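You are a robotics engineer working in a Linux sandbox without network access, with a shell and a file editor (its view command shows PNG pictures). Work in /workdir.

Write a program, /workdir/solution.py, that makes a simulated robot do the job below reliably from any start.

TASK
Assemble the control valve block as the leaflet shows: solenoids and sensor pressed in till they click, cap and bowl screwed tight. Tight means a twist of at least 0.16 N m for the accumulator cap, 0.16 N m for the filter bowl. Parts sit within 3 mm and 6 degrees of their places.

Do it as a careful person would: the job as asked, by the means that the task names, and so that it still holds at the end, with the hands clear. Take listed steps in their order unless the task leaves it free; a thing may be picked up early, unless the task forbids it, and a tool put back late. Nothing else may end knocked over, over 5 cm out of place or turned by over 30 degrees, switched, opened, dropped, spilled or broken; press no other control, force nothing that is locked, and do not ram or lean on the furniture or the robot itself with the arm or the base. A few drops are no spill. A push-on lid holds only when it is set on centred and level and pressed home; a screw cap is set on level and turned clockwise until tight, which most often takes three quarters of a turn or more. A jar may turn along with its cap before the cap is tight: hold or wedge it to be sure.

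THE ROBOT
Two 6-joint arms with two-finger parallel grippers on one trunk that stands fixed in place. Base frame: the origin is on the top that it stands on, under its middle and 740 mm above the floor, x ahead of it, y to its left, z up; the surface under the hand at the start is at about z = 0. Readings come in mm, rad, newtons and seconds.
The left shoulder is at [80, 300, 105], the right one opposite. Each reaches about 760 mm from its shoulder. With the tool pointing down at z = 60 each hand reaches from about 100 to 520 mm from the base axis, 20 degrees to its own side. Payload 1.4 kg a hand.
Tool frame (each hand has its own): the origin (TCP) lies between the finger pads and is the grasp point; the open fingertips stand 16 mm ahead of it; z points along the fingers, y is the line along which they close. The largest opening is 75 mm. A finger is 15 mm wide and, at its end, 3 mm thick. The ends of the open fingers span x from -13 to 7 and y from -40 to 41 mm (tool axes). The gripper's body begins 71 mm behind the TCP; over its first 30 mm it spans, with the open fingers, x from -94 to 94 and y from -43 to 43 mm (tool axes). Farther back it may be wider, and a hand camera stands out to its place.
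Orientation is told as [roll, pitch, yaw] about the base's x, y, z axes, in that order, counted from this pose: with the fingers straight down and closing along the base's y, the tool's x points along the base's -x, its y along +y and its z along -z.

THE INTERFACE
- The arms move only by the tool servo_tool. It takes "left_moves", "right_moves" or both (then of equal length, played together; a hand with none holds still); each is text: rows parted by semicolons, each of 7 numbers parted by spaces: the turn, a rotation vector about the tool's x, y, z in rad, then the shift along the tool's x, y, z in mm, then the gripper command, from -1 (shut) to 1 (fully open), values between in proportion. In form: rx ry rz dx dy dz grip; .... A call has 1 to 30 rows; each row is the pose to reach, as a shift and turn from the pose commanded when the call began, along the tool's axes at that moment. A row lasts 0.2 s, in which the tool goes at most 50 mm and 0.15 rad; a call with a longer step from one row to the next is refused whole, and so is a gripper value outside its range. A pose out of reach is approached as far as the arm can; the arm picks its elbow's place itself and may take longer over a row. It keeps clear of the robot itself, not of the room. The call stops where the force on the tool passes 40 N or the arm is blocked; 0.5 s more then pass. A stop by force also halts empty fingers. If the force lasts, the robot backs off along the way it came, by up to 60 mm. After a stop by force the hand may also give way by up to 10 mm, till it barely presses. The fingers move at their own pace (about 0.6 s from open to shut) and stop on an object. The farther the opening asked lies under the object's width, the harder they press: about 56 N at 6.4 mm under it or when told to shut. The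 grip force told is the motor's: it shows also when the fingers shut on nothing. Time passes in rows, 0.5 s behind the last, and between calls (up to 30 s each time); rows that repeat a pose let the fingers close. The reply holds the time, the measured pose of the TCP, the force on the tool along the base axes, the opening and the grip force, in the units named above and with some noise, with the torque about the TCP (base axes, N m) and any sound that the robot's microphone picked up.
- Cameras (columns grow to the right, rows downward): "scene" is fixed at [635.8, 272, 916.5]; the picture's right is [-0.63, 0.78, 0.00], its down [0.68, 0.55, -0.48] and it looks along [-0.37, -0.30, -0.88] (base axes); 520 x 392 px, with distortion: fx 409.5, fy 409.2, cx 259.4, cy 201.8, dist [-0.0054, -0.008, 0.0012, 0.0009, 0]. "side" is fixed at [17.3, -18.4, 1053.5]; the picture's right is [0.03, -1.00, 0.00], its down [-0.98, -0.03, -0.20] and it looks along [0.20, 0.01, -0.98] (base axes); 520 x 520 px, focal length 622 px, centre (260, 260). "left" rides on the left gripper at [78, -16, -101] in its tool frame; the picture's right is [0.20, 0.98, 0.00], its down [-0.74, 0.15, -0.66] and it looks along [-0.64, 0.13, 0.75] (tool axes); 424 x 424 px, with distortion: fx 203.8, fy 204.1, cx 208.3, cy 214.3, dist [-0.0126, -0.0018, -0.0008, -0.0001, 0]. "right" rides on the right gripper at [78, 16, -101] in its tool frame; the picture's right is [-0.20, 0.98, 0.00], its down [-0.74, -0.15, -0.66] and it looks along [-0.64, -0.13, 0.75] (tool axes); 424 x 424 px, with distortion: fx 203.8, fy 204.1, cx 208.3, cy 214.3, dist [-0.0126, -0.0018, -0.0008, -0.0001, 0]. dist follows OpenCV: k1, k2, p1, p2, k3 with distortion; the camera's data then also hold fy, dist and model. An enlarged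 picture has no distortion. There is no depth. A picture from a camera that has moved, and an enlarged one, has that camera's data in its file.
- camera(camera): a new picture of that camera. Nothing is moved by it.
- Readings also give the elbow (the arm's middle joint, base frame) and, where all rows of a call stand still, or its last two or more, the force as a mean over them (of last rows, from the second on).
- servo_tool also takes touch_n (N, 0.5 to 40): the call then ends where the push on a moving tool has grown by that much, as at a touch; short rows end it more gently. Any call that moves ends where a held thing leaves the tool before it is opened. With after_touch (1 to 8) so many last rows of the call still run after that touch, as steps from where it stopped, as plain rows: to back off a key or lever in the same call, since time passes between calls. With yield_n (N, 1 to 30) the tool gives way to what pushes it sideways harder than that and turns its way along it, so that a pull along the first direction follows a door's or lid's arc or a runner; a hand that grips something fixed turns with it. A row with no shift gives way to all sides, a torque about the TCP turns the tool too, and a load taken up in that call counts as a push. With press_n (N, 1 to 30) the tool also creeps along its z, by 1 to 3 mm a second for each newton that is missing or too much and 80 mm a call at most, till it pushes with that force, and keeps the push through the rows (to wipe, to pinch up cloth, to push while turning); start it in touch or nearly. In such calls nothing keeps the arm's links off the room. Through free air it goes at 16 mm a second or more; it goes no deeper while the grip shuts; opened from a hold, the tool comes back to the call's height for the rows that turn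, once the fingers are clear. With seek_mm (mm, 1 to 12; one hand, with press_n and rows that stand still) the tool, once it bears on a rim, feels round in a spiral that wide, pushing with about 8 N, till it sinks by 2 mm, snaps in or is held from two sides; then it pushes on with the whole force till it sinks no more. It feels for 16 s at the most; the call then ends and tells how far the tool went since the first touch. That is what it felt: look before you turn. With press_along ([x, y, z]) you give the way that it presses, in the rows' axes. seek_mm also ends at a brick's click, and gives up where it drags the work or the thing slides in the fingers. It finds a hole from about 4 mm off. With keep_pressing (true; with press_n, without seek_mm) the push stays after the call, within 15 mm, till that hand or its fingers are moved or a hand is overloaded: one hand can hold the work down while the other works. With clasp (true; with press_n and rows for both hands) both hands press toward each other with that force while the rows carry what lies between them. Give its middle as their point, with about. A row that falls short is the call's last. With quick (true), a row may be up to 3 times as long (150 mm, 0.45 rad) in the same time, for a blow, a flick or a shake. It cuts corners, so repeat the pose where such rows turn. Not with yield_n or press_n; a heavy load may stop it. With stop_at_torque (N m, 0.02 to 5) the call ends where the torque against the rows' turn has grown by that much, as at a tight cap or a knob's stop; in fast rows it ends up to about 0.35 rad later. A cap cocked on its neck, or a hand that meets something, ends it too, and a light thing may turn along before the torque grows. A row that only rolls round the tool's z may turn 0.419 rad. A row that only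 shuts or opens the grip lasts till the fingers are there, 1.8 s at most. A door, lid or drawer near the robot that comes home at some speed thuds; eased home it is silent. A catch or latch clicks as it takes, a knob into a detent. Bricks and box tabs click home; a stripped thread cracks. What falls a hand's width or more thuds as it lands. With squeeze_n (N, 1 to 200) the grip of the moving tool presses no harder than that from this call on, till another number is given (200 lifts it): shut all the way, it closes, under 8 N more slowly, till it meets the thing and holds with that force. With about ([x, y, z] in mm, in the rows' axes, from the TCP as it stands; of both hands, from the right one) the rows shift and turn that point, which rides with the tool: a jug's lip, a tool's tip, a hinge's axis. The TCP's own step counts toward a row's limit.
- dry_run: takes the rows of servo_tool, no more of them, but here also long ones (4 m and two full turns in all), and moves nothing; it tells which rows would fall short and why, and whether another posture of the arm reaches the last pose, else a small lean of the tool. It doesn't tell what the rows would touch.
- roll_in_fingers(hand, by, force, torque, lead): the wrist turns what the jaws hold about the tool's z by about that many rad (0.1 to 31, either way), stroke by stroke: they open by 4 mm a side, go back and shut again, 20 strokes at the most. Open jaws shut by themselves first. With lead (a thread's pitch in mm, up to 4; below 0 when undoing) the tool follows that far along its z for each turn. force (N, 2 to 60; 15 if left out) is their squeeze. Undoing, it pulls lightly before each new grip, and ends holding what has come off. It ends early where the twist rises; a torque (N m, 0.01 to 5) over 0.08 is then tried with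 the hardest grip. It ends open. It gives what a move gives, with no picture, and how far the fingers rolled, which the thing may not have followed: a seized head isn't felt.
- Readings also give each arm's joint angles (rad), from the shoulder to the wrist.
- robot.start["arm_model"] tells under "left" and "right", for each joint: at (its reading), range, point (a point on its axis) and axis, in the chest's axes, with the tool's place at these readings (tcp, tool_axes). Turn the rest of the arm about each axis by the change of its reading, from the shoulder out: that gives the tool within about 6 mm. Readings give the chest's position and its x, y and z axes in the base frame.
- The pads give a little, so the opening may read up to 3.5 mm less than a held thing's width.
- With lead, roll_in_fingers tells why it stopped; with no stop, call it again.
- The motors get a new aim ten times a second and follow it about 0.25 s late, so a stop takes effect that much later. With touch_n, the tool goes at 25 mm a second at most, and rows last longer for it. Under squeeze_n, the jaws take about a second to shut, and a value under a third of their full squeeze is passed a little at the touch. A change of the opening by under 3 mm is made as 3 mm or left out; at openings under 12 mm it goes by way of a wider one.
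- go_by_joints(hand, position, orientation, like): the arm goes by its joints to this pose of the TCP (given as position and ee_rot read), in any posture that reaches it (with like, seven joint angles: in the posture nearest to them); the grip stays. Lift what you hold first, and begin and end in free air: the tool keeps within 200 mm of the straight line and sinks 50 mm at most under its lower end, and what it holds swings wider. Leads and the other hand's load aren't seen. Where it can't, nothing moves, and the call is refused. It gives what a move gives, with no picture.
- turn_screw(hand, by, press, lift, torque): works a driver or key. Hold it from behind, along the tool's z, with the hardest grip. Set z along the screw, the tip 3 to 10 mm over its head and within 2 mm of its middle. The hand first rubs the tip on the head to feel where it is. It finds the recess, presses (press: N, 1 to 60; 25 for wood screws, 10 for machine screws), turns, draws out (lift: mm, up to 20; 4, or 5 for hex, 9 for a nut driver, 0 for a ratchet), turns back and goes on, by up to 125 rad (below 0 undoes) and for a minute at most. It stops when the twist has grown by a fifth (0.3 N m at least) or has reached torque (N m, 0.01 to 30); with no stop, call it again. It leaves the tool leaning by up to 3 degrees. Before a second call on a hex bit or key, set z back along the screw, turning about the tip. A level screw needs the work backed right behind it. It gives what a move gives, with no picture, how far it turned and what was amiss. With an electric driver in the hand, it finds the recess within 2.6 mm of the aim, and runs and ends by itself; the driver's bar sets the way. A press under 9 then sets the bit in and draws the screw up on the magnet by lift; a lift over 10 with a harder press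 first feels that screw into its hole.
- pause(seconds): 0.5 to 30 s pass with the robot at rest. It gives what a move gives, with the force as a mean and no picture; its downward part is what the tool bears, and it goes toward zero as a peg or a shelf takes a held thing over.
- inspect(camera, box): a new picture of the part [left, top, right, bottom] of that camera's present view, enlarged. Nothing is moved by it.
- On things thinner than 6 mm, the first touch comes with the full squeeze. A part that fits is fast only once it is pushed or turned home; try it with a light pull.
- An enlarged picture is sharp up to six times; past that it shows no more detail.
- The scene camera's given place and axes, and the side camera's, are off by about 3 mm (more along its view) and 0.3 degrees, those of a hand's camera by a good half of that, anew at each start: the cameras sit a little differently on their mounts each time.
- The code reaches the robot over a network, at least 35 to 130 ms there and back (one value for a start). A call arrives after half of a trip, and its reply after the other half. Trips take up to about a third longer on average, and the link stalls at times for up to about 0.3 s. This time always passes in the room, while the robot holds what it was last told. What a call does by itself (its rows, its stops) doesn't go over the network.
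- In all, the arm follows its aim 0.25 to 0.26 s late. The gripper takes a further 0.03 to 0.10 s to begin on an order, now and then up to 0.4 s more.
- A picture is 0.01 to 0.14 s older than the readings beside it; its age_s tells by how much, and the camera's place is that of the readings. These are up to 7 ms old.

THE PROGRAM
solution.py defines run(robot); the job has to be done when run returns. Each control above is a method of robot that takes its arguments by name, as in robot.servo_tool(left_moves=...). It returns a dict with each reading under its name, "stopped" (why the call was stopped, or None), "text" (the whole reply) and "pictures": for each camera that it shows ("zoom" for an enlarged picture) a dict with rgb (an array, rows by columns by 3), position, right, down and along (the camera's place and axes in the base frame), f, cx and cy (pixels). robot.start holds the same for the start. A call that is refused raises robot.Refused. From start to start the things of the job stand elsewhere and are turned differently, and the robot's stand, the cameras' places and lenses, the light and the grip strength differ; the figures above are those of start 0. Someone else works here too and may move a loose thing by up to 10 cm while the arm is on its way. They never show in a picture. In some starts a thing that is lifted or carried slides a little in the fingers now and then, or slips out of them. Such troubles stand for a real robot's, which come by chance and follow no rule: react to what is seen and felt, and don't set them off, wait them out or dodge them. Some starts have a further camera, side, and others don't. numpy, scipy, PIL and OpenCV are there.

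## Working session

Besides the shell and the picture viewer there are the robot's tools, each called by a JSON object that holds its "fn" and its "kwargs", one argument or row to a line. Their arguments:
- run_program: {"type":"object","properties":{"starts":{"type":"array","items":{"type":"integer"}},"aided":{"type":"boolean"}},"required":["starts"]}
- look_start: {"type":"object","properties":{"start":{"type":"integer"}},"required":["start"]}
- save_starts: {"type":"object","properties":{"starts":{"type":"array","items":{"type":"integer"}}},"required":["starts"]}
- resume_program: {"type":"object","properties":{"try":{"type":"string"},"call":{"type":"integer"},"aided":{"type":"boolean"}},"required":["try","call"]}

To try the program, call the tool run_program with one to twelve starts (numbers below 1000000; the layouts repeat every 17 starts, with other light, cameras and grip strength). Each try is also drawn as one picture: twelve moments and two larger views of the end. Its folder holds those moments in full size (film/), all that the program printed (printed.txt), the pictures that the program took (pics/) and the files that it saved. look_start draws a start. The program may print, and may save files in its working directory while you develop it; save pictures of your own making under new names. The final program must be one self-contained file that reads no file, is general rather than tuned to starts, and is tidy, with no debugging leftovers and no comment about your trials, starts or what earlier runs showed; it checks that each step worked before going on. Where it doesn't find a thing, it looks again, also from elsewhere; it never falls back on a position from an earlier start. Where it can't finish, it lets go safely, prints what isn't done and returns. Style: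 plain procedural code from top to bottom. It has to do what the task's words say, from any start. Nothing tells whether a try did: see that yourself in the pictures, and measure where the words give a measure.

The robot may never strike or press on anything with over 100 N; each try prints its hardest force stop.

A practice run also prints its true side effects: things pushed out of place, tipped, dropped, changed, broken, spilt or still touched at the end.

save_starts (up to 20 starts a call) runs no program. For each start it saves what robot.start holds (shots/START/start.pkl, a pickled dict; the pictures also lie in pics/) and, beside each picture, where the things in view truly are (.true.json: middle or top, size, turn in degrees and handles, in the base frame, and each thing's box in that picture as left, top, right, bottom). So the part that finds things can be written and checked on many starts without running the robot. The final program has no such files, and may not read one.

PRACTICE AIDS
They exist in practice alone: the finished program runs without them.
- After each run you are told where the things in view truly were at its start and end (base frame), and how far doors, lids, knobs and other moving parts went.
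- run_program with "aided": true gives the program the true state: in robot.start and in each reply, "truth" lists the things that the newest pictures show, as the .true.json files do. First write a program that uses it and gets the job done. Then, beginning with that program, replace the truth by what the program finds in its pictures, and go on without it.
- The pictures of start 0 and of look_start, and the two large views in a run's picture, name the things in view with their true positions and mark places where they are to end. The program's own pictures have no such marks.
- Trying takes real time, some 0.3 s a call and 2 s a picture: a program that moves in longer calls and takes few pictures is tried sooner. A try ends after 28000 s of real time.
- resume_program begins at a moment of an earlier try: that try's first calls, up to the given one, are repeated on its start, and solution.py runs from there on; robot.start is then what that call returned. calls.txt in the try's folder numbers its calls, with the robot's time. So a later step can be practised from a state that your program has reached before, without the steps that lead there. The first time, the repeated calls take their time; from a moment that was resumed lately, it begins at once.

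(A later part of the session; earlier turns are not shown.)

{"fn": "run_program", "kwargs": {
  "starts": [91,92,93,94,95,96,97,98,99,100,101,102]
}}

```text
start 91: the program ran to its end; ended at 741 s after 507 calls; force stops 0; side effects: none; picture: runs/039_start91/film.png
truly, at the start (base frame, mm): green valve spool middle [373.0, -29.0, 28.0], turned 106.0 degrees; red valve spool middle [210.0, 225.0, 32.0], turned -90.0 degrees; blue valve spool middle [154.0, 59.0, 28.0], turned 123.0 degrees; yellow valve spool middle [210.0, 185.0, 32.0], turned -90.0 degrees; accumulator piston middle [382.0, -189.0, 17.0], turned -16.0 degrees; filter cartridge middle [356.0, 70.0, 23.0], turned 48.0 degrees; shift solenoid middle [213.0, -439.0, 27.0], turned 33.0 degrees; shift solenoid middle [372.0, -107.0, 27.0], turned 106.0 degrees; shift solenoid middle [70.0, -131.0, 27.0], turned 172.0 degrees; shift solenoid middle [223.0, -310.0, 27.0], turned -68.0 degrees; accumulator cap middle [92.0, 79.0, 14.0], turned -29.0 degrees; filter bowl middle [350.0, 185.0, 26.0], turned -160.0 degrees; pressure sensor middle [127.0, -250.0, 22.0], turned 3.0 degrees; leaflet middle [563.0, -163.0, 133.0], turned -105.0 degrees; small seal box middle [585.0, -520.0, 24.0], turned -92.0 degrees; small seal bin middle [603.0, -520.0, 38.0], turned -91.0 degrees
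truly, at the end (base frame, mm): green valve spool middle [373.0, -29.0, 28.0], turned 106.0 degrees; red valve spool middle [210.0, 225.0, 32.0], turned -90.0 degrees; blue valve spool middle [154.0, 59.0, 28.0], turned 123.0 degrees; yellow valve spool middle [210.0, 185.0, 32.0], turned -90.0 degrees; accumulator piston middle [290.0, -25.0, 61.0], turned 14.0 degrees; filter cartridge middle [290.0, -108.0, 79.0], turned 53.0 degrees; shift solenoid middle [213.0, -439.0, 27.0], turned 33.0 degrees; shift solenoid middle [372.0, -107.0, 27.0], turned 106.0 degrees; shift solenoid middle [70.0, -131.0, 27.0], turned 172.0 degrees; shift solenoid middle [223.0, -310.0, 27.0], turned -68.0 degrees; accumulator cap middle [290.0, -25.0, 70.0], turned -106.0 degrees; filter bowl middle [290.0, -108.0, 82.0], turned 146.0 degrees; pressure sensor middle [127.0, -250.0, 22.0], turned 3.0 degrees; small seal box middle [585.0, -520.0, 24.0], turned -92.0 degrees; small seal bin middle [603.0, -520.0, 38.0], turned -91.0 degrees; small plug box middle [585.0, -650.0, 24.0], turned -90.0 degrees
Trouble: the sensor cannot be reached
Trouble: the sensor cannot be reached
Trouble: the sensor cannot be reached
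Trouble: the sensor cannot be reached
Trouble: the sensor cannot be reached
Trouble: the sensor cannot be reached
Trouble: the sensor cannot be reached
Trouble: the sensor cannot be reached
Not done: sensor, green, red, blue, yellow, solenoid, solenoid, solenoid, solenoid

start 92: the program ran to its end; ended at 1205 s after 866 calls; force stops 0; side effects: none; picture: runs/039_start92/film.png
truly, at the start (base frame, mm): green valve spool middle [435.0, 216.0, 28.0], turned -65.0 degrees; red valve spool middle [260.0, 275.0, 32.0], turned -90.0 degrees; blue valve spool middle [204.0, 29.0, 28.0], turned 45.0 degrees; yellow valve spool middle [260.0, 235.0, 32.0], turned -90.0 degrees; accumulator piston middle [444.0, 270.0, 17.0], turned -45.0 degrees; filter cartridge middle [377.0, 196.0, 23.0], turned -10.0 degrees; shift solenoid middle [415.0, -136.0, 27.0], turned -84.0 degrees; shift solenoid middle [150.0, -225.0, 27.0], turned -65.0 degrees; shift solenoid middle [325.0, -348.0, 27.0], turned 128.0 degrees; shift solenoid middle [489.0, -358.0, 27.0], turned 175.0 degrees; accumulator cap middle [142.0, 52.0, 14.0], turned 13.0 degrees; filter bowl middle [440.0, -37.0, 26.0], turned 22.0 degrees; pressure sensor middle [460.0, -218.0, 22.0], turned -88.0 degrees; leaflet middle [610.0, -89.0, 133.0], turned -90.0 degrees; small seal box middle [635.0, -470.0, 24.0], turned -92.0 degrees; small seal bin middle [653.0, -470.0, 38.0], turned -91.0 degrees
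truly, at the end (base frame, mm): green valve spool middle [278.0, 31.0, 44.0], turned -103.0 degrees; red valve spool middle [278.0, -23.0, 44.0], turned -71.0 degrees; blue valve spool middle [278.0, -77.0, 44.0], turned 48.0 degrees; yellow valve spool middle [278.0, -131.0, 44.0], turned -152.0 degrees; accumulator piston middle [340.0, 25.0, 61.0], turned -78.0 degrees; filter cartridge middle [340.0, -58.0, 79.0], turned -61.0 degrees; shift solenoid middle [278.0, 31.0, 77.0], turned -43.0 degrees; shift solenoid middle [278.0, -23.0, 77.0], turned -32.0 degrees; shift solenoid middle [278.0, -77.0, 77.0], turned -166.0 degrees; shift solenoid middle [278.0, -131.0, 77.0], turned -100.0 degrees; accumulator cap middle [340.0, 25.0, 70.0], turned 32.0 degrees; filter bowl middle [340.0, -58.0, 82.0], turned 11.0 degrees; pressure sensor middle [340.0, -132.0, 66.0], turned -68.0 degrees; small seal box middle [635.0, -470.0, 24.0], turned -92.0 degrees; small plug box middle [635.0, -600.0, 24.0], turned -90.0 degrees; small seal bin middle [653.0, -470.0, 38.0], turned -91.0 degrees
Trouble: the piston is not where it was
All parts are fitted.

start 93: the program ran to its end; ended at 1394 s after 967 calls; force stops 0; side effects: none; picture: runs/039_start93/film.png
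truly, at the start (base frame, mm): green valve spool middle [405.0, 198.0, 28.0], turned -21.0 degrees; red valve spool middle [260.0, 275.0, 32.0], turned -90.0 degrees; blue valve spool middle [382.0, 235.0, 28.0], turned 150.0 degrees; yellow valve spool middle [260.0, 235.0, 32.0], turned -90.0 degrees; accumulator piston middle [197.0, 77.0, 17.0], turned -82.0 degrees; filter cartridge middle [423.0, 76.0, 23.0], turned 134.0 degrees; shift solenoid middle [159.0, -49.0, 27.0], turned -168.0 degrees; shift solenoid middle [319.0, -322.0, 27.0], turned -95.0 degrees; shift solenoid middle [228.0, -267.0, 27.0], turned -24.0 degrees; shift solenoid middle [308.0, -260.0, 27.0], turned -173.0 degrees; accumulator cap middle [139.0, 137.0, 14.0], turned -140.0 degrees; filter bowl middle [533.0, 325.0, 26.0], turned -63.0 degrees; pressure sensor middle [384.0, -57.0, 22.0], turned -33.0 degrees; small seal box middle [635.0, -470.0, 24.0], turned -92.0 degrees; small seal bin middle [653.0, -470.0, 38.0], turned -91.0 degrees; leaflet middle [594.0, 0.0, 133.0], turned -82.0 degrees
truly, at the end (base frame, mm): green valve spool middle [278.0, 31.0, 44.0], turned -35.0 degrees; red valve spool middle [278.0, -23.0, 44.0], turned -56.0 degrees; blue valve spool middle [278.0, -77.0, 44.0], turned 102.0 degrees; yellow valve spool middle [278.0, -131.0, 44.0], turned -140.0 degrees; accumulator piston middle [340.0, 25.0, 61.0], turned -102.0 degrees; filter cartridge middle [340.0, -58.0, 79.0], turned 114.0 degrees; shift solenoid middle [278.0, 31.0, 77.0], turned -145.0 degrees; shift solenoid middle [278.0, -131.0, 77.0], turned -20.0 degrees; shift solenoid middle [278.0, -77.0, 77.0], turned 61.0 degrees; shift solenoid middle [278.0, -23.0, 77.0], turned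 -123.0 degrees; accumulator cap middle [340.0, 25.0, 70.0], turned -170.0 degrees; filter bowl middle [340.0, -58.0, 82.0], turned -118.0 degrees; pressure sensor middle [340.0, -132.0, 66.0], turned -66.0 degrees; small seal box middle [635.0, -470.0, 24.0], turned -92.0 degrees; small plug box middle [635.0, -600.0, 24.0], turned -90.0 degrees; small seal bin middle [653.0, -470.0, 38.0], turned -91.0 degrees
All parts are fitted.

start 94: the program ran to its end; ended at 1205 s after 843 calls; force stops 0; side effects: none; picture: runs/039_start94/film.png
truly, at the start (base frame, mm): green valve spool middle [140.0, 223.0, 28.0], turned 79.0 degrees; red valve spool middle [260.0, 375.0, 32.0], turned -90.0 degrees; blue valve spool middle [225.0, 84.0, 28.0], turned -107.0 degrees; yellow valve spool middle [260.0, 335.0, 32.0], turned -90.0 degrees; accumulator piston middle [448.0, 189.0, 17.0], turned -99.0 degrees; filter cartridge middle [456.0, 287.0, 23.0], turned -133.0 degrees; shift solenoid middle [160.0, -253.0, 27.0], turned -26.0 degrees; shift solenoid middle [137.0, -40.0, 27.0], turned 101.0 degrees; shift solenoid middle [188.0, 20.0, 27.0], turned 94.0 degrees; shift solenoid middle [334.0, -196.0, 27.0], turned -64.0 degrees; accumulator cap middle [356.0, 262.0, 14.0], turned 24.0 degrees; filter bowl middle [470.0, 97.0, 26.0], turned -157.0 degrees; pressure sensor middle [378.0, -319.0, 22.0], turned -16.0 degrees; small seal box middle [635.0, -370.0, 24.0], turned -92.0 degrees; small seal bin middle [653.0, -370.0, 38.0], turned -91.0 degrees; small plug box middle [635.0, -500.0, 24.0], turned -90.0 degrees
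truly, at the end (base frame, mm): green valve spool middle [278.0, 131.0, 44.0], turned 42.0 degrees; red valve spool middle [278.0, 77.0, 44.0], turned -148.0 degrees; blue valve spool middle [278.0, 23.0, 44.0], turned -158.0 degrees; yellow valve spool middle [278.0, -31.0, 44.0], turned -175.0 degrees; accumulator piston middle [340.0, 125.0, 61.0], turned -113.0 degrees; filter cartridge middle [340.0, 42.0, 79.0], turned -174.0 degrees; shift solenoid middle [278.0, -31.0, 77.0], turned -43.0 degrees; shift solenoid middle [278.0, 77.0, 77.0], turned 116.0 degrees; shift solenoid middle [278.0, 131.0, 77.0], turned 122.0 degrees; shift solenoid middle [278.0, 23.0, 77.0], turned -28.0 degrees; accumulator cap middle [340.0, 125.0, 70.0], turned -1.0 degrees; filter bowl middle [340.0, 42.0, 82.0], turned -148.0 degrees; pressure sensor middle [340.0, -32.0, 66.0], turned 14.0 degrees; small plug box middle [635.0, -500.0, 24.0], turned -90.0 degrees; small seal box middle [635.0, -370.0, 24.0], turned -92.0 degrees; small plug bin middle [653.0, -500.0, 38.0], turned -89.0 degrees
All parts are fitted.

start 95: the program ran to its end; ended at 1174 s after 862 calls; force stops 0; side effects: none; picture: runs/039_start95/film.png
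truly, at the start (base frame, mm): green valve spool middle [232.0, 125.0, 28.0], turned 71.0 degrees; red valve spool middle [260.0, 175.0, 32.0], turned -90.0 degrees; blue valve spool middle [420.0, -9.0, 28.0], turned 155.0 degrees; yellow valve spool middle [260.0, 135.0, 32.0], turned -90.0 degrees; accumulator piston middle [175.0, -98.0, 17.0], turned 144.0 degrees; filter cartridge middle [87.0, 26.0, 23.0], turned -35.0 degrees; shift solenoid middle [161.0, -205.0, 27.0], turned 106.0 degrees; shift solenoid middle [91.0, -455.0, 27.0], turned 106.0 degrees; shift solenoid middle [322.0, -325.0, 27.0], turned -52.0 degrees; shift solenoid middle [376.0, -519.0, 27.0], turned 36.0 degrees; accumulator cap middle [73.0, -95.0, 14.0], turned 4.0 degrees; filter bowl middle [358.0, 110.0, 26.0], turned -156.0 degrees; pressure sensor middle [232.0, -388.0, 22.0], turned -117.0 degrees; leaflet middle [602.0, -66.0, 133.0], turned -78.0 degrees; small seal box middle [635.0, -570.0, 24.0], turned -92.0 degrees; small seal bin middle [653.0, -570.0, 38.0], turned -91.0 degrees
truly, at the end (base frame, mm): green valve spool middle [278.0, -69.0, 44.0], turned 102.0 degrees; red valve spool middle [278.0, -123.0, 44.0], turned -124.0 degrees; blue valve spool middle [278.0, -177.0, 44.0], turned 163.0 degrees; yellow valve spool middle [278.0, -231.0, 44.0], turned -138.0 degrees; accumulator piston middle [340.0, -75.0, 61.0], turned 123.0 degrees; filter cartridge middle [340.0, -158.0, 79.0], turned -91.0 degrees; shift solenoid middle [278.0, -69.0, 77.0], turned 125.0 degrees; shift solenoid middle [278.0, -177.0, 77.0], turned -89.0 degrees; shift solenoid middle [278.0, -123.0, 77.0], turned -43.0 degrees; shift solenoid middle [278.0, -231.0, 77.0],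 turned 138.0 degrees; accumulator cap middle [340.0, -75.0, 70.0], turned -9.0 degrees; filter bowl middle [340.0, -158.0, 82.0], turned 178.0 degrees; pressure sensor middle [340.0, -232.0, 66.0], turned -51.0 degrees; small seal box middle [635.0, -570.0, 24.0], turned -92.0 degrees; small seal bin middle [653.0, -570.0, 38.0], turned -91.0 degrees
Trouble: the cartridge is not where it was
Trouble: the green is not where it was
All parts are fitted.

start 96: the program ran to its end; ended at 1187 s after 856 calls; force stops 0; side effects: none; picture: runs/039_start96/film.png
truly, at the start (base frame, mm): green valve spool middle [195.0, 185.0, 28.0], turned -131.0 degrees; red valve spool middle [260.0, 575.0, 32.0], turned -90.0 degrees; blue valve spool middle [182.0, 335.0, 28.0], turned -13.0 degrees; yellow valve spool middle [260.0, 535.0, 32.0], turned -90.0 degrees; accumulator piston middle [116.0, 417.0, 17.0], turned 49.0 degrees; filter cartridge middle [447.0, 515.0, 23.0], turned -128.0 degrees; shift solenoid middle [285.0, -125.0, 27.0], turned 164.0 degrees; shift solenoid middle [402.0, -43.0, 27.0], turned 59.0 degrees; shift solenoid middle [256.0, -31.0, 27.0], turned -164.0 degrees; shift solenoid middle [281.0, 37.0, 27.0], turned -56.0 degrees; accumulator cap middle [127.0, 185.0, 14.0], turned -120.0 degrees; filter bowl middle [453.0, 382.0, 26.0], turned -97.0 degrees; pressure sensor middle [207.0, 54.0, 22.0], turned -157.0 degrees; leaflet middle [626.0, 251.0, 133.0], turned -87.0 degrees; small plug box middle [635.0, -300.0, 24.0], turned -90.0 degrees; small plug bin middle [653.0, -300.0, 38.0], turned -89.0 degrees
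truly, at the end (base frame, mm): green valve spool middle [278.0, 331.0, 44.0], turned -116.0 degrees; red valve spool middle [278.0, 277.0, 44.0], turned -167.0 degrees; blue valve spool middle [278.0, 223.0, 44.0], turned -9.0 degrees; yellow valve spool middle [278.0, 169.0, 44.0], turned -171.0 degrees; accumulator piston middle [340.0, 325.0, 61.0], turned 49.0 degrees; filter cartridge middle [340.0, 242.0, 79.0], turned -168.0 degrees; shift solenoid middle [278.0, 169.0, 77.0], turned 157.0 degrees; shift solenoid middle [278.0, 223.0, 77.0], turned 126.0 degrees; shift solenoid middle [278.0, 277.0, 77.0], turned -168.0 degrees; shift solenoid middle [278.0, 331.0, 77.0], turned 0.0 degrees; accumulator cap middle [340.0, 325.0, 70.0], turned -97.0 degrees; filter bowl middle [340.0, 242.0, 82.0], turned -95.0 degrees; pressure sensor middle [340.0, 168.0, 66.0], turned -124.0 degrees; leaflet middle [626.0, 251.0, 133.0], turned -87.0 degrees; small plug box middle [635.0, -300.0, 24.0], turned -90.0 degrees
Trouble: the blue slipped out of the fingers
All parts are fitted.

start 97: the program ran to its end; ended at 1269 s after 855 calls; force stops 0; side effects: none; picture: runs/039_start97/film.png
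truly, at the start (base frame, mm): green valve spool middle [415.0, -155.0, 28.0], turned -47.0 degrees; red valve spool middle [260.0, 175.0, 32.0], turned -90.0 degrees; blue valve spool middle [339.0, 106.0, 28.0], turned -38.0 degrees; yellow valve spool middle [260.0, 135.0, 32.0], turned -90.0 degrees; accumulator piston middle [111.0, 185.0, 17.0], turned 35.0 degrees; filter cartridge middle [459.0, 206.0, 23.0], turned 4.0 degrees; shift solenoid middle [125.0, -168.0, 27.0], turned 163.0 degrees; shift solenoid middle [481.0, -398.0, 27.0], turned -70.0 degrees; shift solenoid middle [169.0, -434.0, 27.0], turned 96.0 degrees; shift solenoid middle [453.0, -234.0, 27.0], turned 59.0 degrees; accumulator cap middle [144.0, 69.0, 14.0], turned 139.0 degrees; filter bowl middle [447.0, 125.0, 26.0], turned 25.0 degrees; pressure sensor middle [251.0, -370.0, 22.0], turned 98.0 degrees; leaflet middle [633.0, -130.0, 133.0], turned -82.0 degrees; small seal box middle [635.0, -570.0, 24.0], turned -92.0 degrees; small seal bin middle [653.0, -570.0, 38.0], turned -91.0 degrees
truly, at the end (base frame, mm): green valve spool middle [278.0, -69.0, 44.0], turned -22.0 degrees; red valve spool middle [278.0, -123.0, 44.0], turned -126.0 degrees; blue valve spool middle [278.0, -177.0, 44.0], turned -65.0 degrees; yellow valve spool middle [278.0, -231.0, 44.0], turned -138.0 degrees; accumulator piston middle [340.0, -75.0, 61.0], turned 16.0 degrees; filter cartridge middle [340.0, -158.0, 79.0], turned -43.0 degrees; shift solenoid middle [278.0, -69.0, 77.0], turned 160.0 degrees; shift solenoid middle [278.0, -231.0, 77.0], turned 13.0 degrees; shift solenoid middle [278.0, -177.0, 77.0], turned -120.0 degrees; shift solenoid middle [278.0, -123.0, 77.0],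 turned 90.0 degrees; accumulator cap middle [340.0, -75.0, 70.0], turned 100.0 degrees; filter bowl middle [340.0, -158.0, 82.0], turned 4.0 degrees; pressure sensor middle [340.0, -232.0, 66.0], turned 166.0 degrees; small seal box middle [635.0, -570.0, 24.0], turned -92.0 degrees; small seal bin middle [653.0, -570.0, 38.0], turned -91.0 degrees
All parts are fitted.

start 98: the program ran to its end; ended at 1146 s after 833 calls; force stops 0; side effects: none; picture: runs/039_start98/film.png
truly, at the start (base frame, mm): green valve spool middle [404.0, 234.0, 28.0], turned 156.0 degrees; red valve spool middle [260.0, 275.0, 32.0], turned -90.0 degrees; blue valve spool middle [125.0, 207.0, 28.0], turned -13.0 degrees; yellow valve spool middle [260.0, 235.0, 32.0], turned -90.0 degrees; accumulator piston middle [427.0, -110.0, 17.0], turned 8.0 degrees; filter cartridge middle [464.0, -58.0, 23.0], turned 88.0 degrees; shift solenoid middle [113.0, -98.0, 27.0], turned -136.0 degrees; shift solenoid middle [460.0, -352.0, 27.0], turned -33.0 degrees; shift solenoid middle [152.0, 11.0, 27.0], turned -172.0 degrees; shift solenoid middle [164.0, -62.0, 27.0], turned -95.0 degrees; accumulator cap middle [377.0, 285.0, 14.0], turned -66.0 degrees; filter bowl middle [200.0, 203.0, 26.0], turned -12.0 degrees; pressure sensor middle [416.0, -64.0, 22.0], turned -41.0 degrees; small seal box middle [635.0, -470.0, 24.0], turned -92.0 degrees; leaflet middle [623.0, -63.0, 133.0], turned -83.0 degrees; small seal bin middle [653.0, -470.0, 38.0], turned -91.0 degrees
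truly, at the end (base frame, mm): green valve spool middle [278.0, 31.0, 44.0], turned 116.0 degrees; red valve spool middle [278.0, -23.0, 44.0], turned -63.0 degrees; blue valve spool middle [278.0, -77.0, 44.0], turned -118.0 degrees; yellow valve spool middle [278.0, -131.0, 44.0], turned -150.0 degrees; accumulator piston middle [340.0, 25.0, 61.0], turned 12.0 degrees; filter cartridge middle [340.0, -58.0, 79.0], turned 98.0 degrees; shift solenoid middle [278.0, -77.0, 77.0], turned 167.0 degrees; shift solenoid middle [278.0, -131.0, 77.0], turned 46.0 degrees; shift solenoid middle [278.0, 31.0, 77.0], turned -150.0 degrees; shift solenoid middle [278.0, -23.0, 77.0], turned -102.0 degrees; accumulator cap middle [340.0, 25.0, 70.0], turned -74.0 degrees; filter bowl middle [340.0, -58.0, 82.0], turned -11.0 degrees; pressure sensor middle [340.0, -132.0, 66.0], turned -53.0 degrees; small seal box middle [635.0, -470.0, 24.0], turned -92.0 degrees; small plug box middle [635.0, -600.0, 24.0], turned -90.0 degrees; small seal bin middle [653.0, -470.0, 38.0], turned -91.0 degrees
All parts are fitted.

start 99: the program ran to its end; ended at 1163 s after 850 calls; force stops 0; side effects: none; picture: runs/039_start99/film.png
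truly, at the start (base frame, mm): green valve spool middle [420.0, 149.0, 28.0], turned 129.0 degrees; red valve spool middle [260.0, 275.0, 32.0], turned -90.0 degrees; blue valve spool middle [333.0, 316.0, 28.0], turned 156.0 degrees; yellow valve spool middle [260.0, 235.0, 32.0], turned -90.0 degrees; accumulator piston middle [417.0, -133.0, 17.0], turned 2.0 degrees; filter cartridge middle [245.0, 330.0, 23.0], turned 67.0 degrees; shift solenoid middle [260.0, -295.0, 27.0], turned -24.0 degrees; shift solenoid middle [491.0, -84.0, 27.0], turned -91.0 degrees; shift solenoid middle [168.0, -200.0, 27.0], turned -150.0 degrees; shift solenoid middle [413.0, -325.0, 27.0], turned 131.0 degrees; accumulator cap middle [428.0, 74.0, 14.0], turned -9.0 degrees; filter bowl middle [96.0, -77.0, 26.0], turned 57.0 degrees; pressure sensor middle [302.0, -194.0, 22.0], turned -54.0 degrees; small seal box middle [635.0, -470.0, 24.0], turned -92.0 degrees; small seal bin middle [653.0, -470.0, 38.0], turned -91.0 degrees; leaflet middle [637.0, -41.0, 133.0], turned -86.0 degrees
truly, at the end (base frame, mm): green valve spool middle [278.0, 31.0, 44.0], turned 101.0 degrees; red valve spool middle [278.0, -23.0, 44.0], turned -139.0 degrees; blue valve spool middle [278.0, -77.0, 44.0], turned 94.0 degrees; yellow valve spool middle [278.0, -131.0, 44.0], turned -136.0 degrees; accumulator piston middle [340.0, 25.0, 61.0], turned 42.0 degrees; filter cartridge middle [340.0, -59.0, 79.0], turned 67.0 degrees; shift solenoid middle [278.0, -77.0, 77.0], turned 54.0 degrees; shift solenoid middle [278.0, 31.0, 77.0], turned -70.0 degrees; shift solenoid middle [278.0, -23.0, 77.0], turned -137.0 degrees; shift solenoid middle [278.0, -131.0, 77.0], turned -102.0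 degrees; accumulator cap middle [340.0, 25.0, 70.0], turned -22.0 degrees; filter bowl middle [340.0, -58.0, 82.0], turned 18.0 degrees; pressure sensor middle [340.0, -132.0, 66.0], turned -116.0 degrees; small seal box middle [635.0, -470.0, 24.0], turned -92.0 degrees; small plug box middle [635.0, -600.0, 24.0], turned -90.0 degrees; small seal bin middle [653.0, -470.0, 38.0], turned -91.0 degrees
All parts are fitted.

start 100: the program ran to its end; ended at 1136 s after 848 calls; force stops 0; side effects: none; picture: runs/039_start100/film.png
truly, at the start (base frame, mm): red valve spool middle [260.0, 375.0, 32.0], turned -90.0 degrees; blue valve spool middle [328.0, -152.0, 28.0], turned -7.0 degrees; yellow valve spool middle [260.0, 335.0, 32.0], turned -90.0 degrees; accumulator piston middle [353.0, 249.0, 17.0], turned 99.0 degrees; filter cartridge middle [458.0, 50.0, 23.0], turned 0.0 degrees; shift solenoid middle [201.0, 88.0, 27.0], turned -53.0 degrees; shift solenoid middle [310.0, -102.0, 27.0], turned -165.0 degrees; shift solenoid middle [112.0, -143.0, 27.0], turned 110.0 degrees; shift solenoid middle [462.0, -219.0, 27.0], turned -39.0 degrees; accumulator cap middle [433.0, 355.0, 14.0], turned 0.0 degrees; filter bowl middle [453.0, 144.0, 26.0], turned 33.0 degrees; pressure sensor middle [233.0, 2.0, 22.0], turned -46.0 degrees; small seal box middle [635.0, -370.0, 24.0], turned -92.0 degrees; small seal bin middle [653.0, -370.0, 38.0], turned -91.0 degrees; small plug bin middle [653.0, -500.0, 38.0], turned -89.0 degrees; leaflet middle [603.0, 12.0, 133.0], turned -92.0 degrees
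truly, at the end (base frame, mm): red valve spool middle [278.0, 77.0, 44.0], turned -146.0 degrees; blue valve spool middle [278.0, 23.0, 44.0], turned 15.0 degrees; yellow valve spool middle [278.0, -31.0, 44.0], turned -154.0 degrees; accumulator piston middle [340.0, 125.0, 61.0], turned 77.0 degrees; filter cartridge middle [340.0, 42.0, 79.0], turned -27.0 degrees; shift solenoid middle [278.0, 131.0, 77.0], turned -77.0 degrees; shift solenoid middle [278.0, 77.0, 77.0], turned 173.0 degrees; shift solenoid middle [278.0, 23.0, 77.0], turned 132.0 degrees; shift solenoid middle [278.0, -31.0, 77.0], turned 14.0 degrees; accumulator cap middle [340.0, 125.0, 70.0], turned -39.0 degrees; filter bowl middle [340.0, 42.0, 82.0], turned 21.0 degrees; pressure sensor middle [340.0, -32.0, 66.0], turned -2.0 degrees; small plug box middle [635.0, -500.0, 24.0], turned -90.0 degrees; small seal box middle [635.0, -370.0, 24.0], turned -92.0 degrees; small plug bin middle [653.0, -500.0, 38.0], turned -89.0 degrees
All parts are fitted.

start 101: the program ran to its end; ended at 1155 s after 840 calls; force stops 0; side effects: none; picture: runs/039_start101/film.png
truly, at the start (base frame, mm): green valve spool middle [105.0, 457.0, 28.0], turned -83.0 degrees; red valve spool middle [260.0, 475.0, 32.0], turned -90.0 degrees; blue valve spool middle [383.0, 457.0, 28.0], turned 74.0 degrees; yellow valve spool middle [260.0, 435.0, 32.0], turned -90.0 degrees; accumulator piston middle [468.0, 279.0, 17.0], turned -28.0 degrees; filter cartridge middle [150.0, 182.0, 23.0], turned -60.0 degrees; shift solenoid middle [307.0, -185.0, 27.0], turned -173.0 degrees; shift solenoid middle [107.0, 11.0, 27.0], turned 160.0 degrees; shift solenoid middle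 [340.0, -29.0, 27.0], turned -109.0 degrees; shift solenoid middle [139.0, -131.0, 27.0], turned -3.0 degrees; accumulator cap middle [373.0, 360.0, 14.0], turned -139.0 degrees; filter bowl middle [167.0, 509.0, 26.0], turned -170.0 degrees; pressure sensor middle [198.0, 14.0, 22.0], turned -146.0 degrees; small seal box middle [635.0, -270.0, 24.0], turned -92.0 degrees; small plug box middle [635.0, -400.0, 24.0], turned -90.0 degrees; small seal bin middle [653.0, -270.0, 38.0], turned -91.0 degrees
truly, at the end (base frame, mm): green valve spool middle [278.0, 231.0, 44.0], turned 151.0 degrees; red valve spool middle [278.0, 177.0, 44.0], turned 174.0 degrees; blue valve spool middle [278.0, 123.0, 44.0], turned 1.0 degrees; yellow valve spool middle [278.0, 69.0, 44.0], turned -170.0 degrees; filter cartridge middle [340.0, 142.0, 79.0], turned -80.0 degrees; shift solenoid middle [278.0, 69.0, 77.0], turned -129.0 degrees; shift solenoid middle [278.0, 177.0, 77.0], turned -173.0 degrees; shift solenoid middle [278.0, 231.0, 77.0], turned -86.0 degrees; shift solenoid middle [278.0, 123.0, 77.0], turned 12.0 degrees; accumulator cap middle [340.0, 225.0, 70.0], turned -164.0 degrees; filter bowl middle [340.0, 142.0, 82.0], turned 98.0 degrees; pressure sensor middle [340.0, 68.0, 66.0], turned -121.0 degrees; small plug box middle [635.0, -400.0, 24.0], turned -90.0 degrees; small plug bin middle [653.0, -400.0, 38.0], turned -89.0 degrees
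All parts are fitted.

start 102: the program ran to its end; ended at 1176 s after 835 calls; force stops 0; side effects: none; picture: runs/039_start102/film.png
truly, at the start (base frame, mm): green valve spool middle [445.0, -72.0, 28.0], turned -124.0 degrees; red valve spool middle [260.0, 275.0, 32.0], turned -90.0 degrees; blue valve spool middle [406.0, 82.0, 28.0], turned 60.0 degrees; yellow valve spool middle [260.0, 235.0, 32.0], turned -90.0 degrees; accumulator piston middle [483.0, 157.0, 17.0], turned 163.0 degrees; filter cartridge middle [176.0, 47.0, 23.0], turned -176.0 degrees; shift solenoid middle [175.0, -48.0, 27.0], turned 51.0 degrees; shift solenoid middle [431.0, -131.0, 27.0], turned -118.0 degrees; shift solenoid middle [339.0, -286.0, 27.0], turned -105.0 degrees; shift solenoid middle [433.0, -258.0, 27.0], turned 65.0 degrees; accumulator cap middle [478.0, 267.0, 14.0], turned -172.0 degrees; filter bowl middle [369.0, 154.0, 26.0], turned -75.0 degrees; pressure sensor middle [108.0, -24.0, 22.0], turned -28.0 degrees; leaflet middle [595.0, -125.0, 133.0], turned -87.0 degrees; small seal box middle [635.0, -470.0, 24.0], turned -92.0 degrees; small seal bin middle [653.0, -470.0, 38.0], turned -91.0 degrees
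truly, at the end (base frame, mm): green valve spool middle [278.0, 31.0, 44.0], turned -103.0 degrees; red valve spool middle [278.0, -23.0, 44.0], turned -148.0 degrees; blue valve spool middle [278.0, -77.0, 44.0], turned 56.0 degrees; yellow valve spool middle [278.0, -131.0, 44.0], turned -144.0 degrees; accumulator piston middle [340.0, 25.0, 61.0], turned 138.0 degrees; filter cartridge middle [340.0, -58.0, 79.0], turned 154.0 degrees; shift solenoid middle [278.0, 31.0, 77.0], turned 72.0 degrees; shift solenoid middle [278.0, -23.0, 77.0], turned -100.0 degrees; shift solenoid middle [278.0, -77.0, 77.0], turned -55.0 degrees; shift solenoid middle [278.0, -131.0, 77.0], turned 105.0 degrees; accumulator cap middle [340.0, 25.0, 70.0], turned 147.0 degrees; filter bowl middle [340.0, -58.0, 82.0], turned -102.0 degrees; pressure sensor middle [340.0, -132.0, 66.0], turned -75.0 degrees; small seal box middle [635.0, -470.0, 24.0], turned -92.0 degrees; small plug box middle [635.0, -600.0, 24.0], turned -90.0 degrees; small seal bin middle [653.0, -470.0, 38.0], turned -91.0 degrees
All parts are fitted.
```

```bash
cd /workdir; ls; ls runs | tail -20; ls runs/039_start91; grep -n "dry\|TROUBLE\|measure sensor\|cannot" runs/039_start91/notes.txt | head -80
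```

```text
__pycache__
dev
pics
runs
shots
solution.py
src
start0
037_start4
037_start6
037_start7
037_start9
038_start87
038_start88
038_start89
038_start90
039_start100
039_start101
039_start102
039_start91
039_start92
039_start93
039_start94
039_start95
039_start96
039_start97
039_start98
039_start99
calls.txt
film
film.png
log.pkl
notes.txt
pics
printed.txt
solution.py
state_0.pkl
state_253.pkl
state_291.pkl
state_457.pkl
state_468.pkl
state_470.pkl
state_474.pkl
state_476.pkl
state_479.pkl
state_481.pkl
state_484.pkl
state_486.pkl
state_489.pkl
state_491.pkl
state_494.pkl
state_496.pkl
state_499.pkl
state_501.pkl
state_504.pkl
state_506.pkl
state_57.pkl
state_96.pkl
317:461 measure sensor moved [0.57 0.82 0.22] at [ 129.07 -250.02   22.22] [0. 0. 1.] share 0.97 least 0.95 211 reversed 0.26
318:464    dry 18 9 right hand would fall short: row 18, 19, 20, 25, 26 (row 18: the arm would meet the robot's body; short by 9.0 mm and 0.035 rad; another posture of the arm reaches the last pose)
319:465    dry 19 9 right hand would fall short: row 18, 19, 20, 21, 22, 23, 24, 25, 26, 27, 28 (row 18: the arm would meet the robot's body; short by 10.0 mm and 0.017 rad; no clear posture reaches the last pose from he
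320:466    dry 18 9 right hand would fall short: row 18, 19, 20, 21, 22, 23, 24, 25, 26, 27 (row 18: the arm would meet the robot's body; short by 10.0 mm and 0.035 rad; no clear posture reaches the last pose from here; 
321:467    dry 18 9 right hand would fall short: row 18, 19, 20, 21, 22, 23, 24, 25, 26, 27 (row 18: the arm would meet the robot's body; short by 10.0 mm and 0.035 rad; no clear posture reaches the last pose from here; 
322:468    dry 18 9 right hand would fall short: row 19, 20, 25, 26 (row 19: the arm would meet the robot's body; short by 4.0 mm and 0.0 rad; another posture of the arm reaches the last pose)
323:468 TROUBLE the sensor cannot be reached 
325:474 measure sensor moved [0.27 0.03 0.05] at [ 129.33 -250.     22.27] [0. 0. 1.] share 0.97 least 0.95 211 reversed 0.28
326:474 TROUBLE the sensor cannot be reached 
328:479 measure sensor moved [-0.07  0.33  0.41] at [ 129.26 -249.67   22.67] [0. 0. 1.] share 0.98 least 0.96 213 reversed 0.25
329:479 TROUBLE the sensor cannot be reached 
331:484 measure sensor moved [ 0.54 -0.09 -0.09] at [ 129.8  -249.76   22.58] [0. 0. 1.] share 0.97 least 0.95 211 reversed 0.27
332:484 TROUBLE the sensor cannot be reached 
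334:489 measure sensor moved [ 0.21 -0.24 -0.18] at [ 130.01 -250.     22.4 ] [0. 0. 1.] share 0.96 least 0.94 209 reversed 0.21
335:489 TROUBLE the sensor cannot be reached 
337:494 measure sensor moved [0.12 0.04 0.06] at [ 130.13 -249.96   22.46] [0. 0. 1.] share 0.96 least 0.94 210 reversed 0.21
338:494 TROUBLE the sensor cannot be reached 
340:499 measure sensor moved [-0.07  0.16  0.43] at [ 130.05 -249.79   22.89] [0. 0. 1.] share 0.95 least 0.92 207 reversed 0.20
341:499 TROUBLE the sensor cannot be reached 
343:504 measure sensor moved [-0.36  0.34 -0.23] at [ 129.69 -249.45   22.66] [0.   0.01 1.  ] share 0.95 least 0.92 207 reversed 0.27
344:504 TROUBLE the sensor cannot be reached 
```

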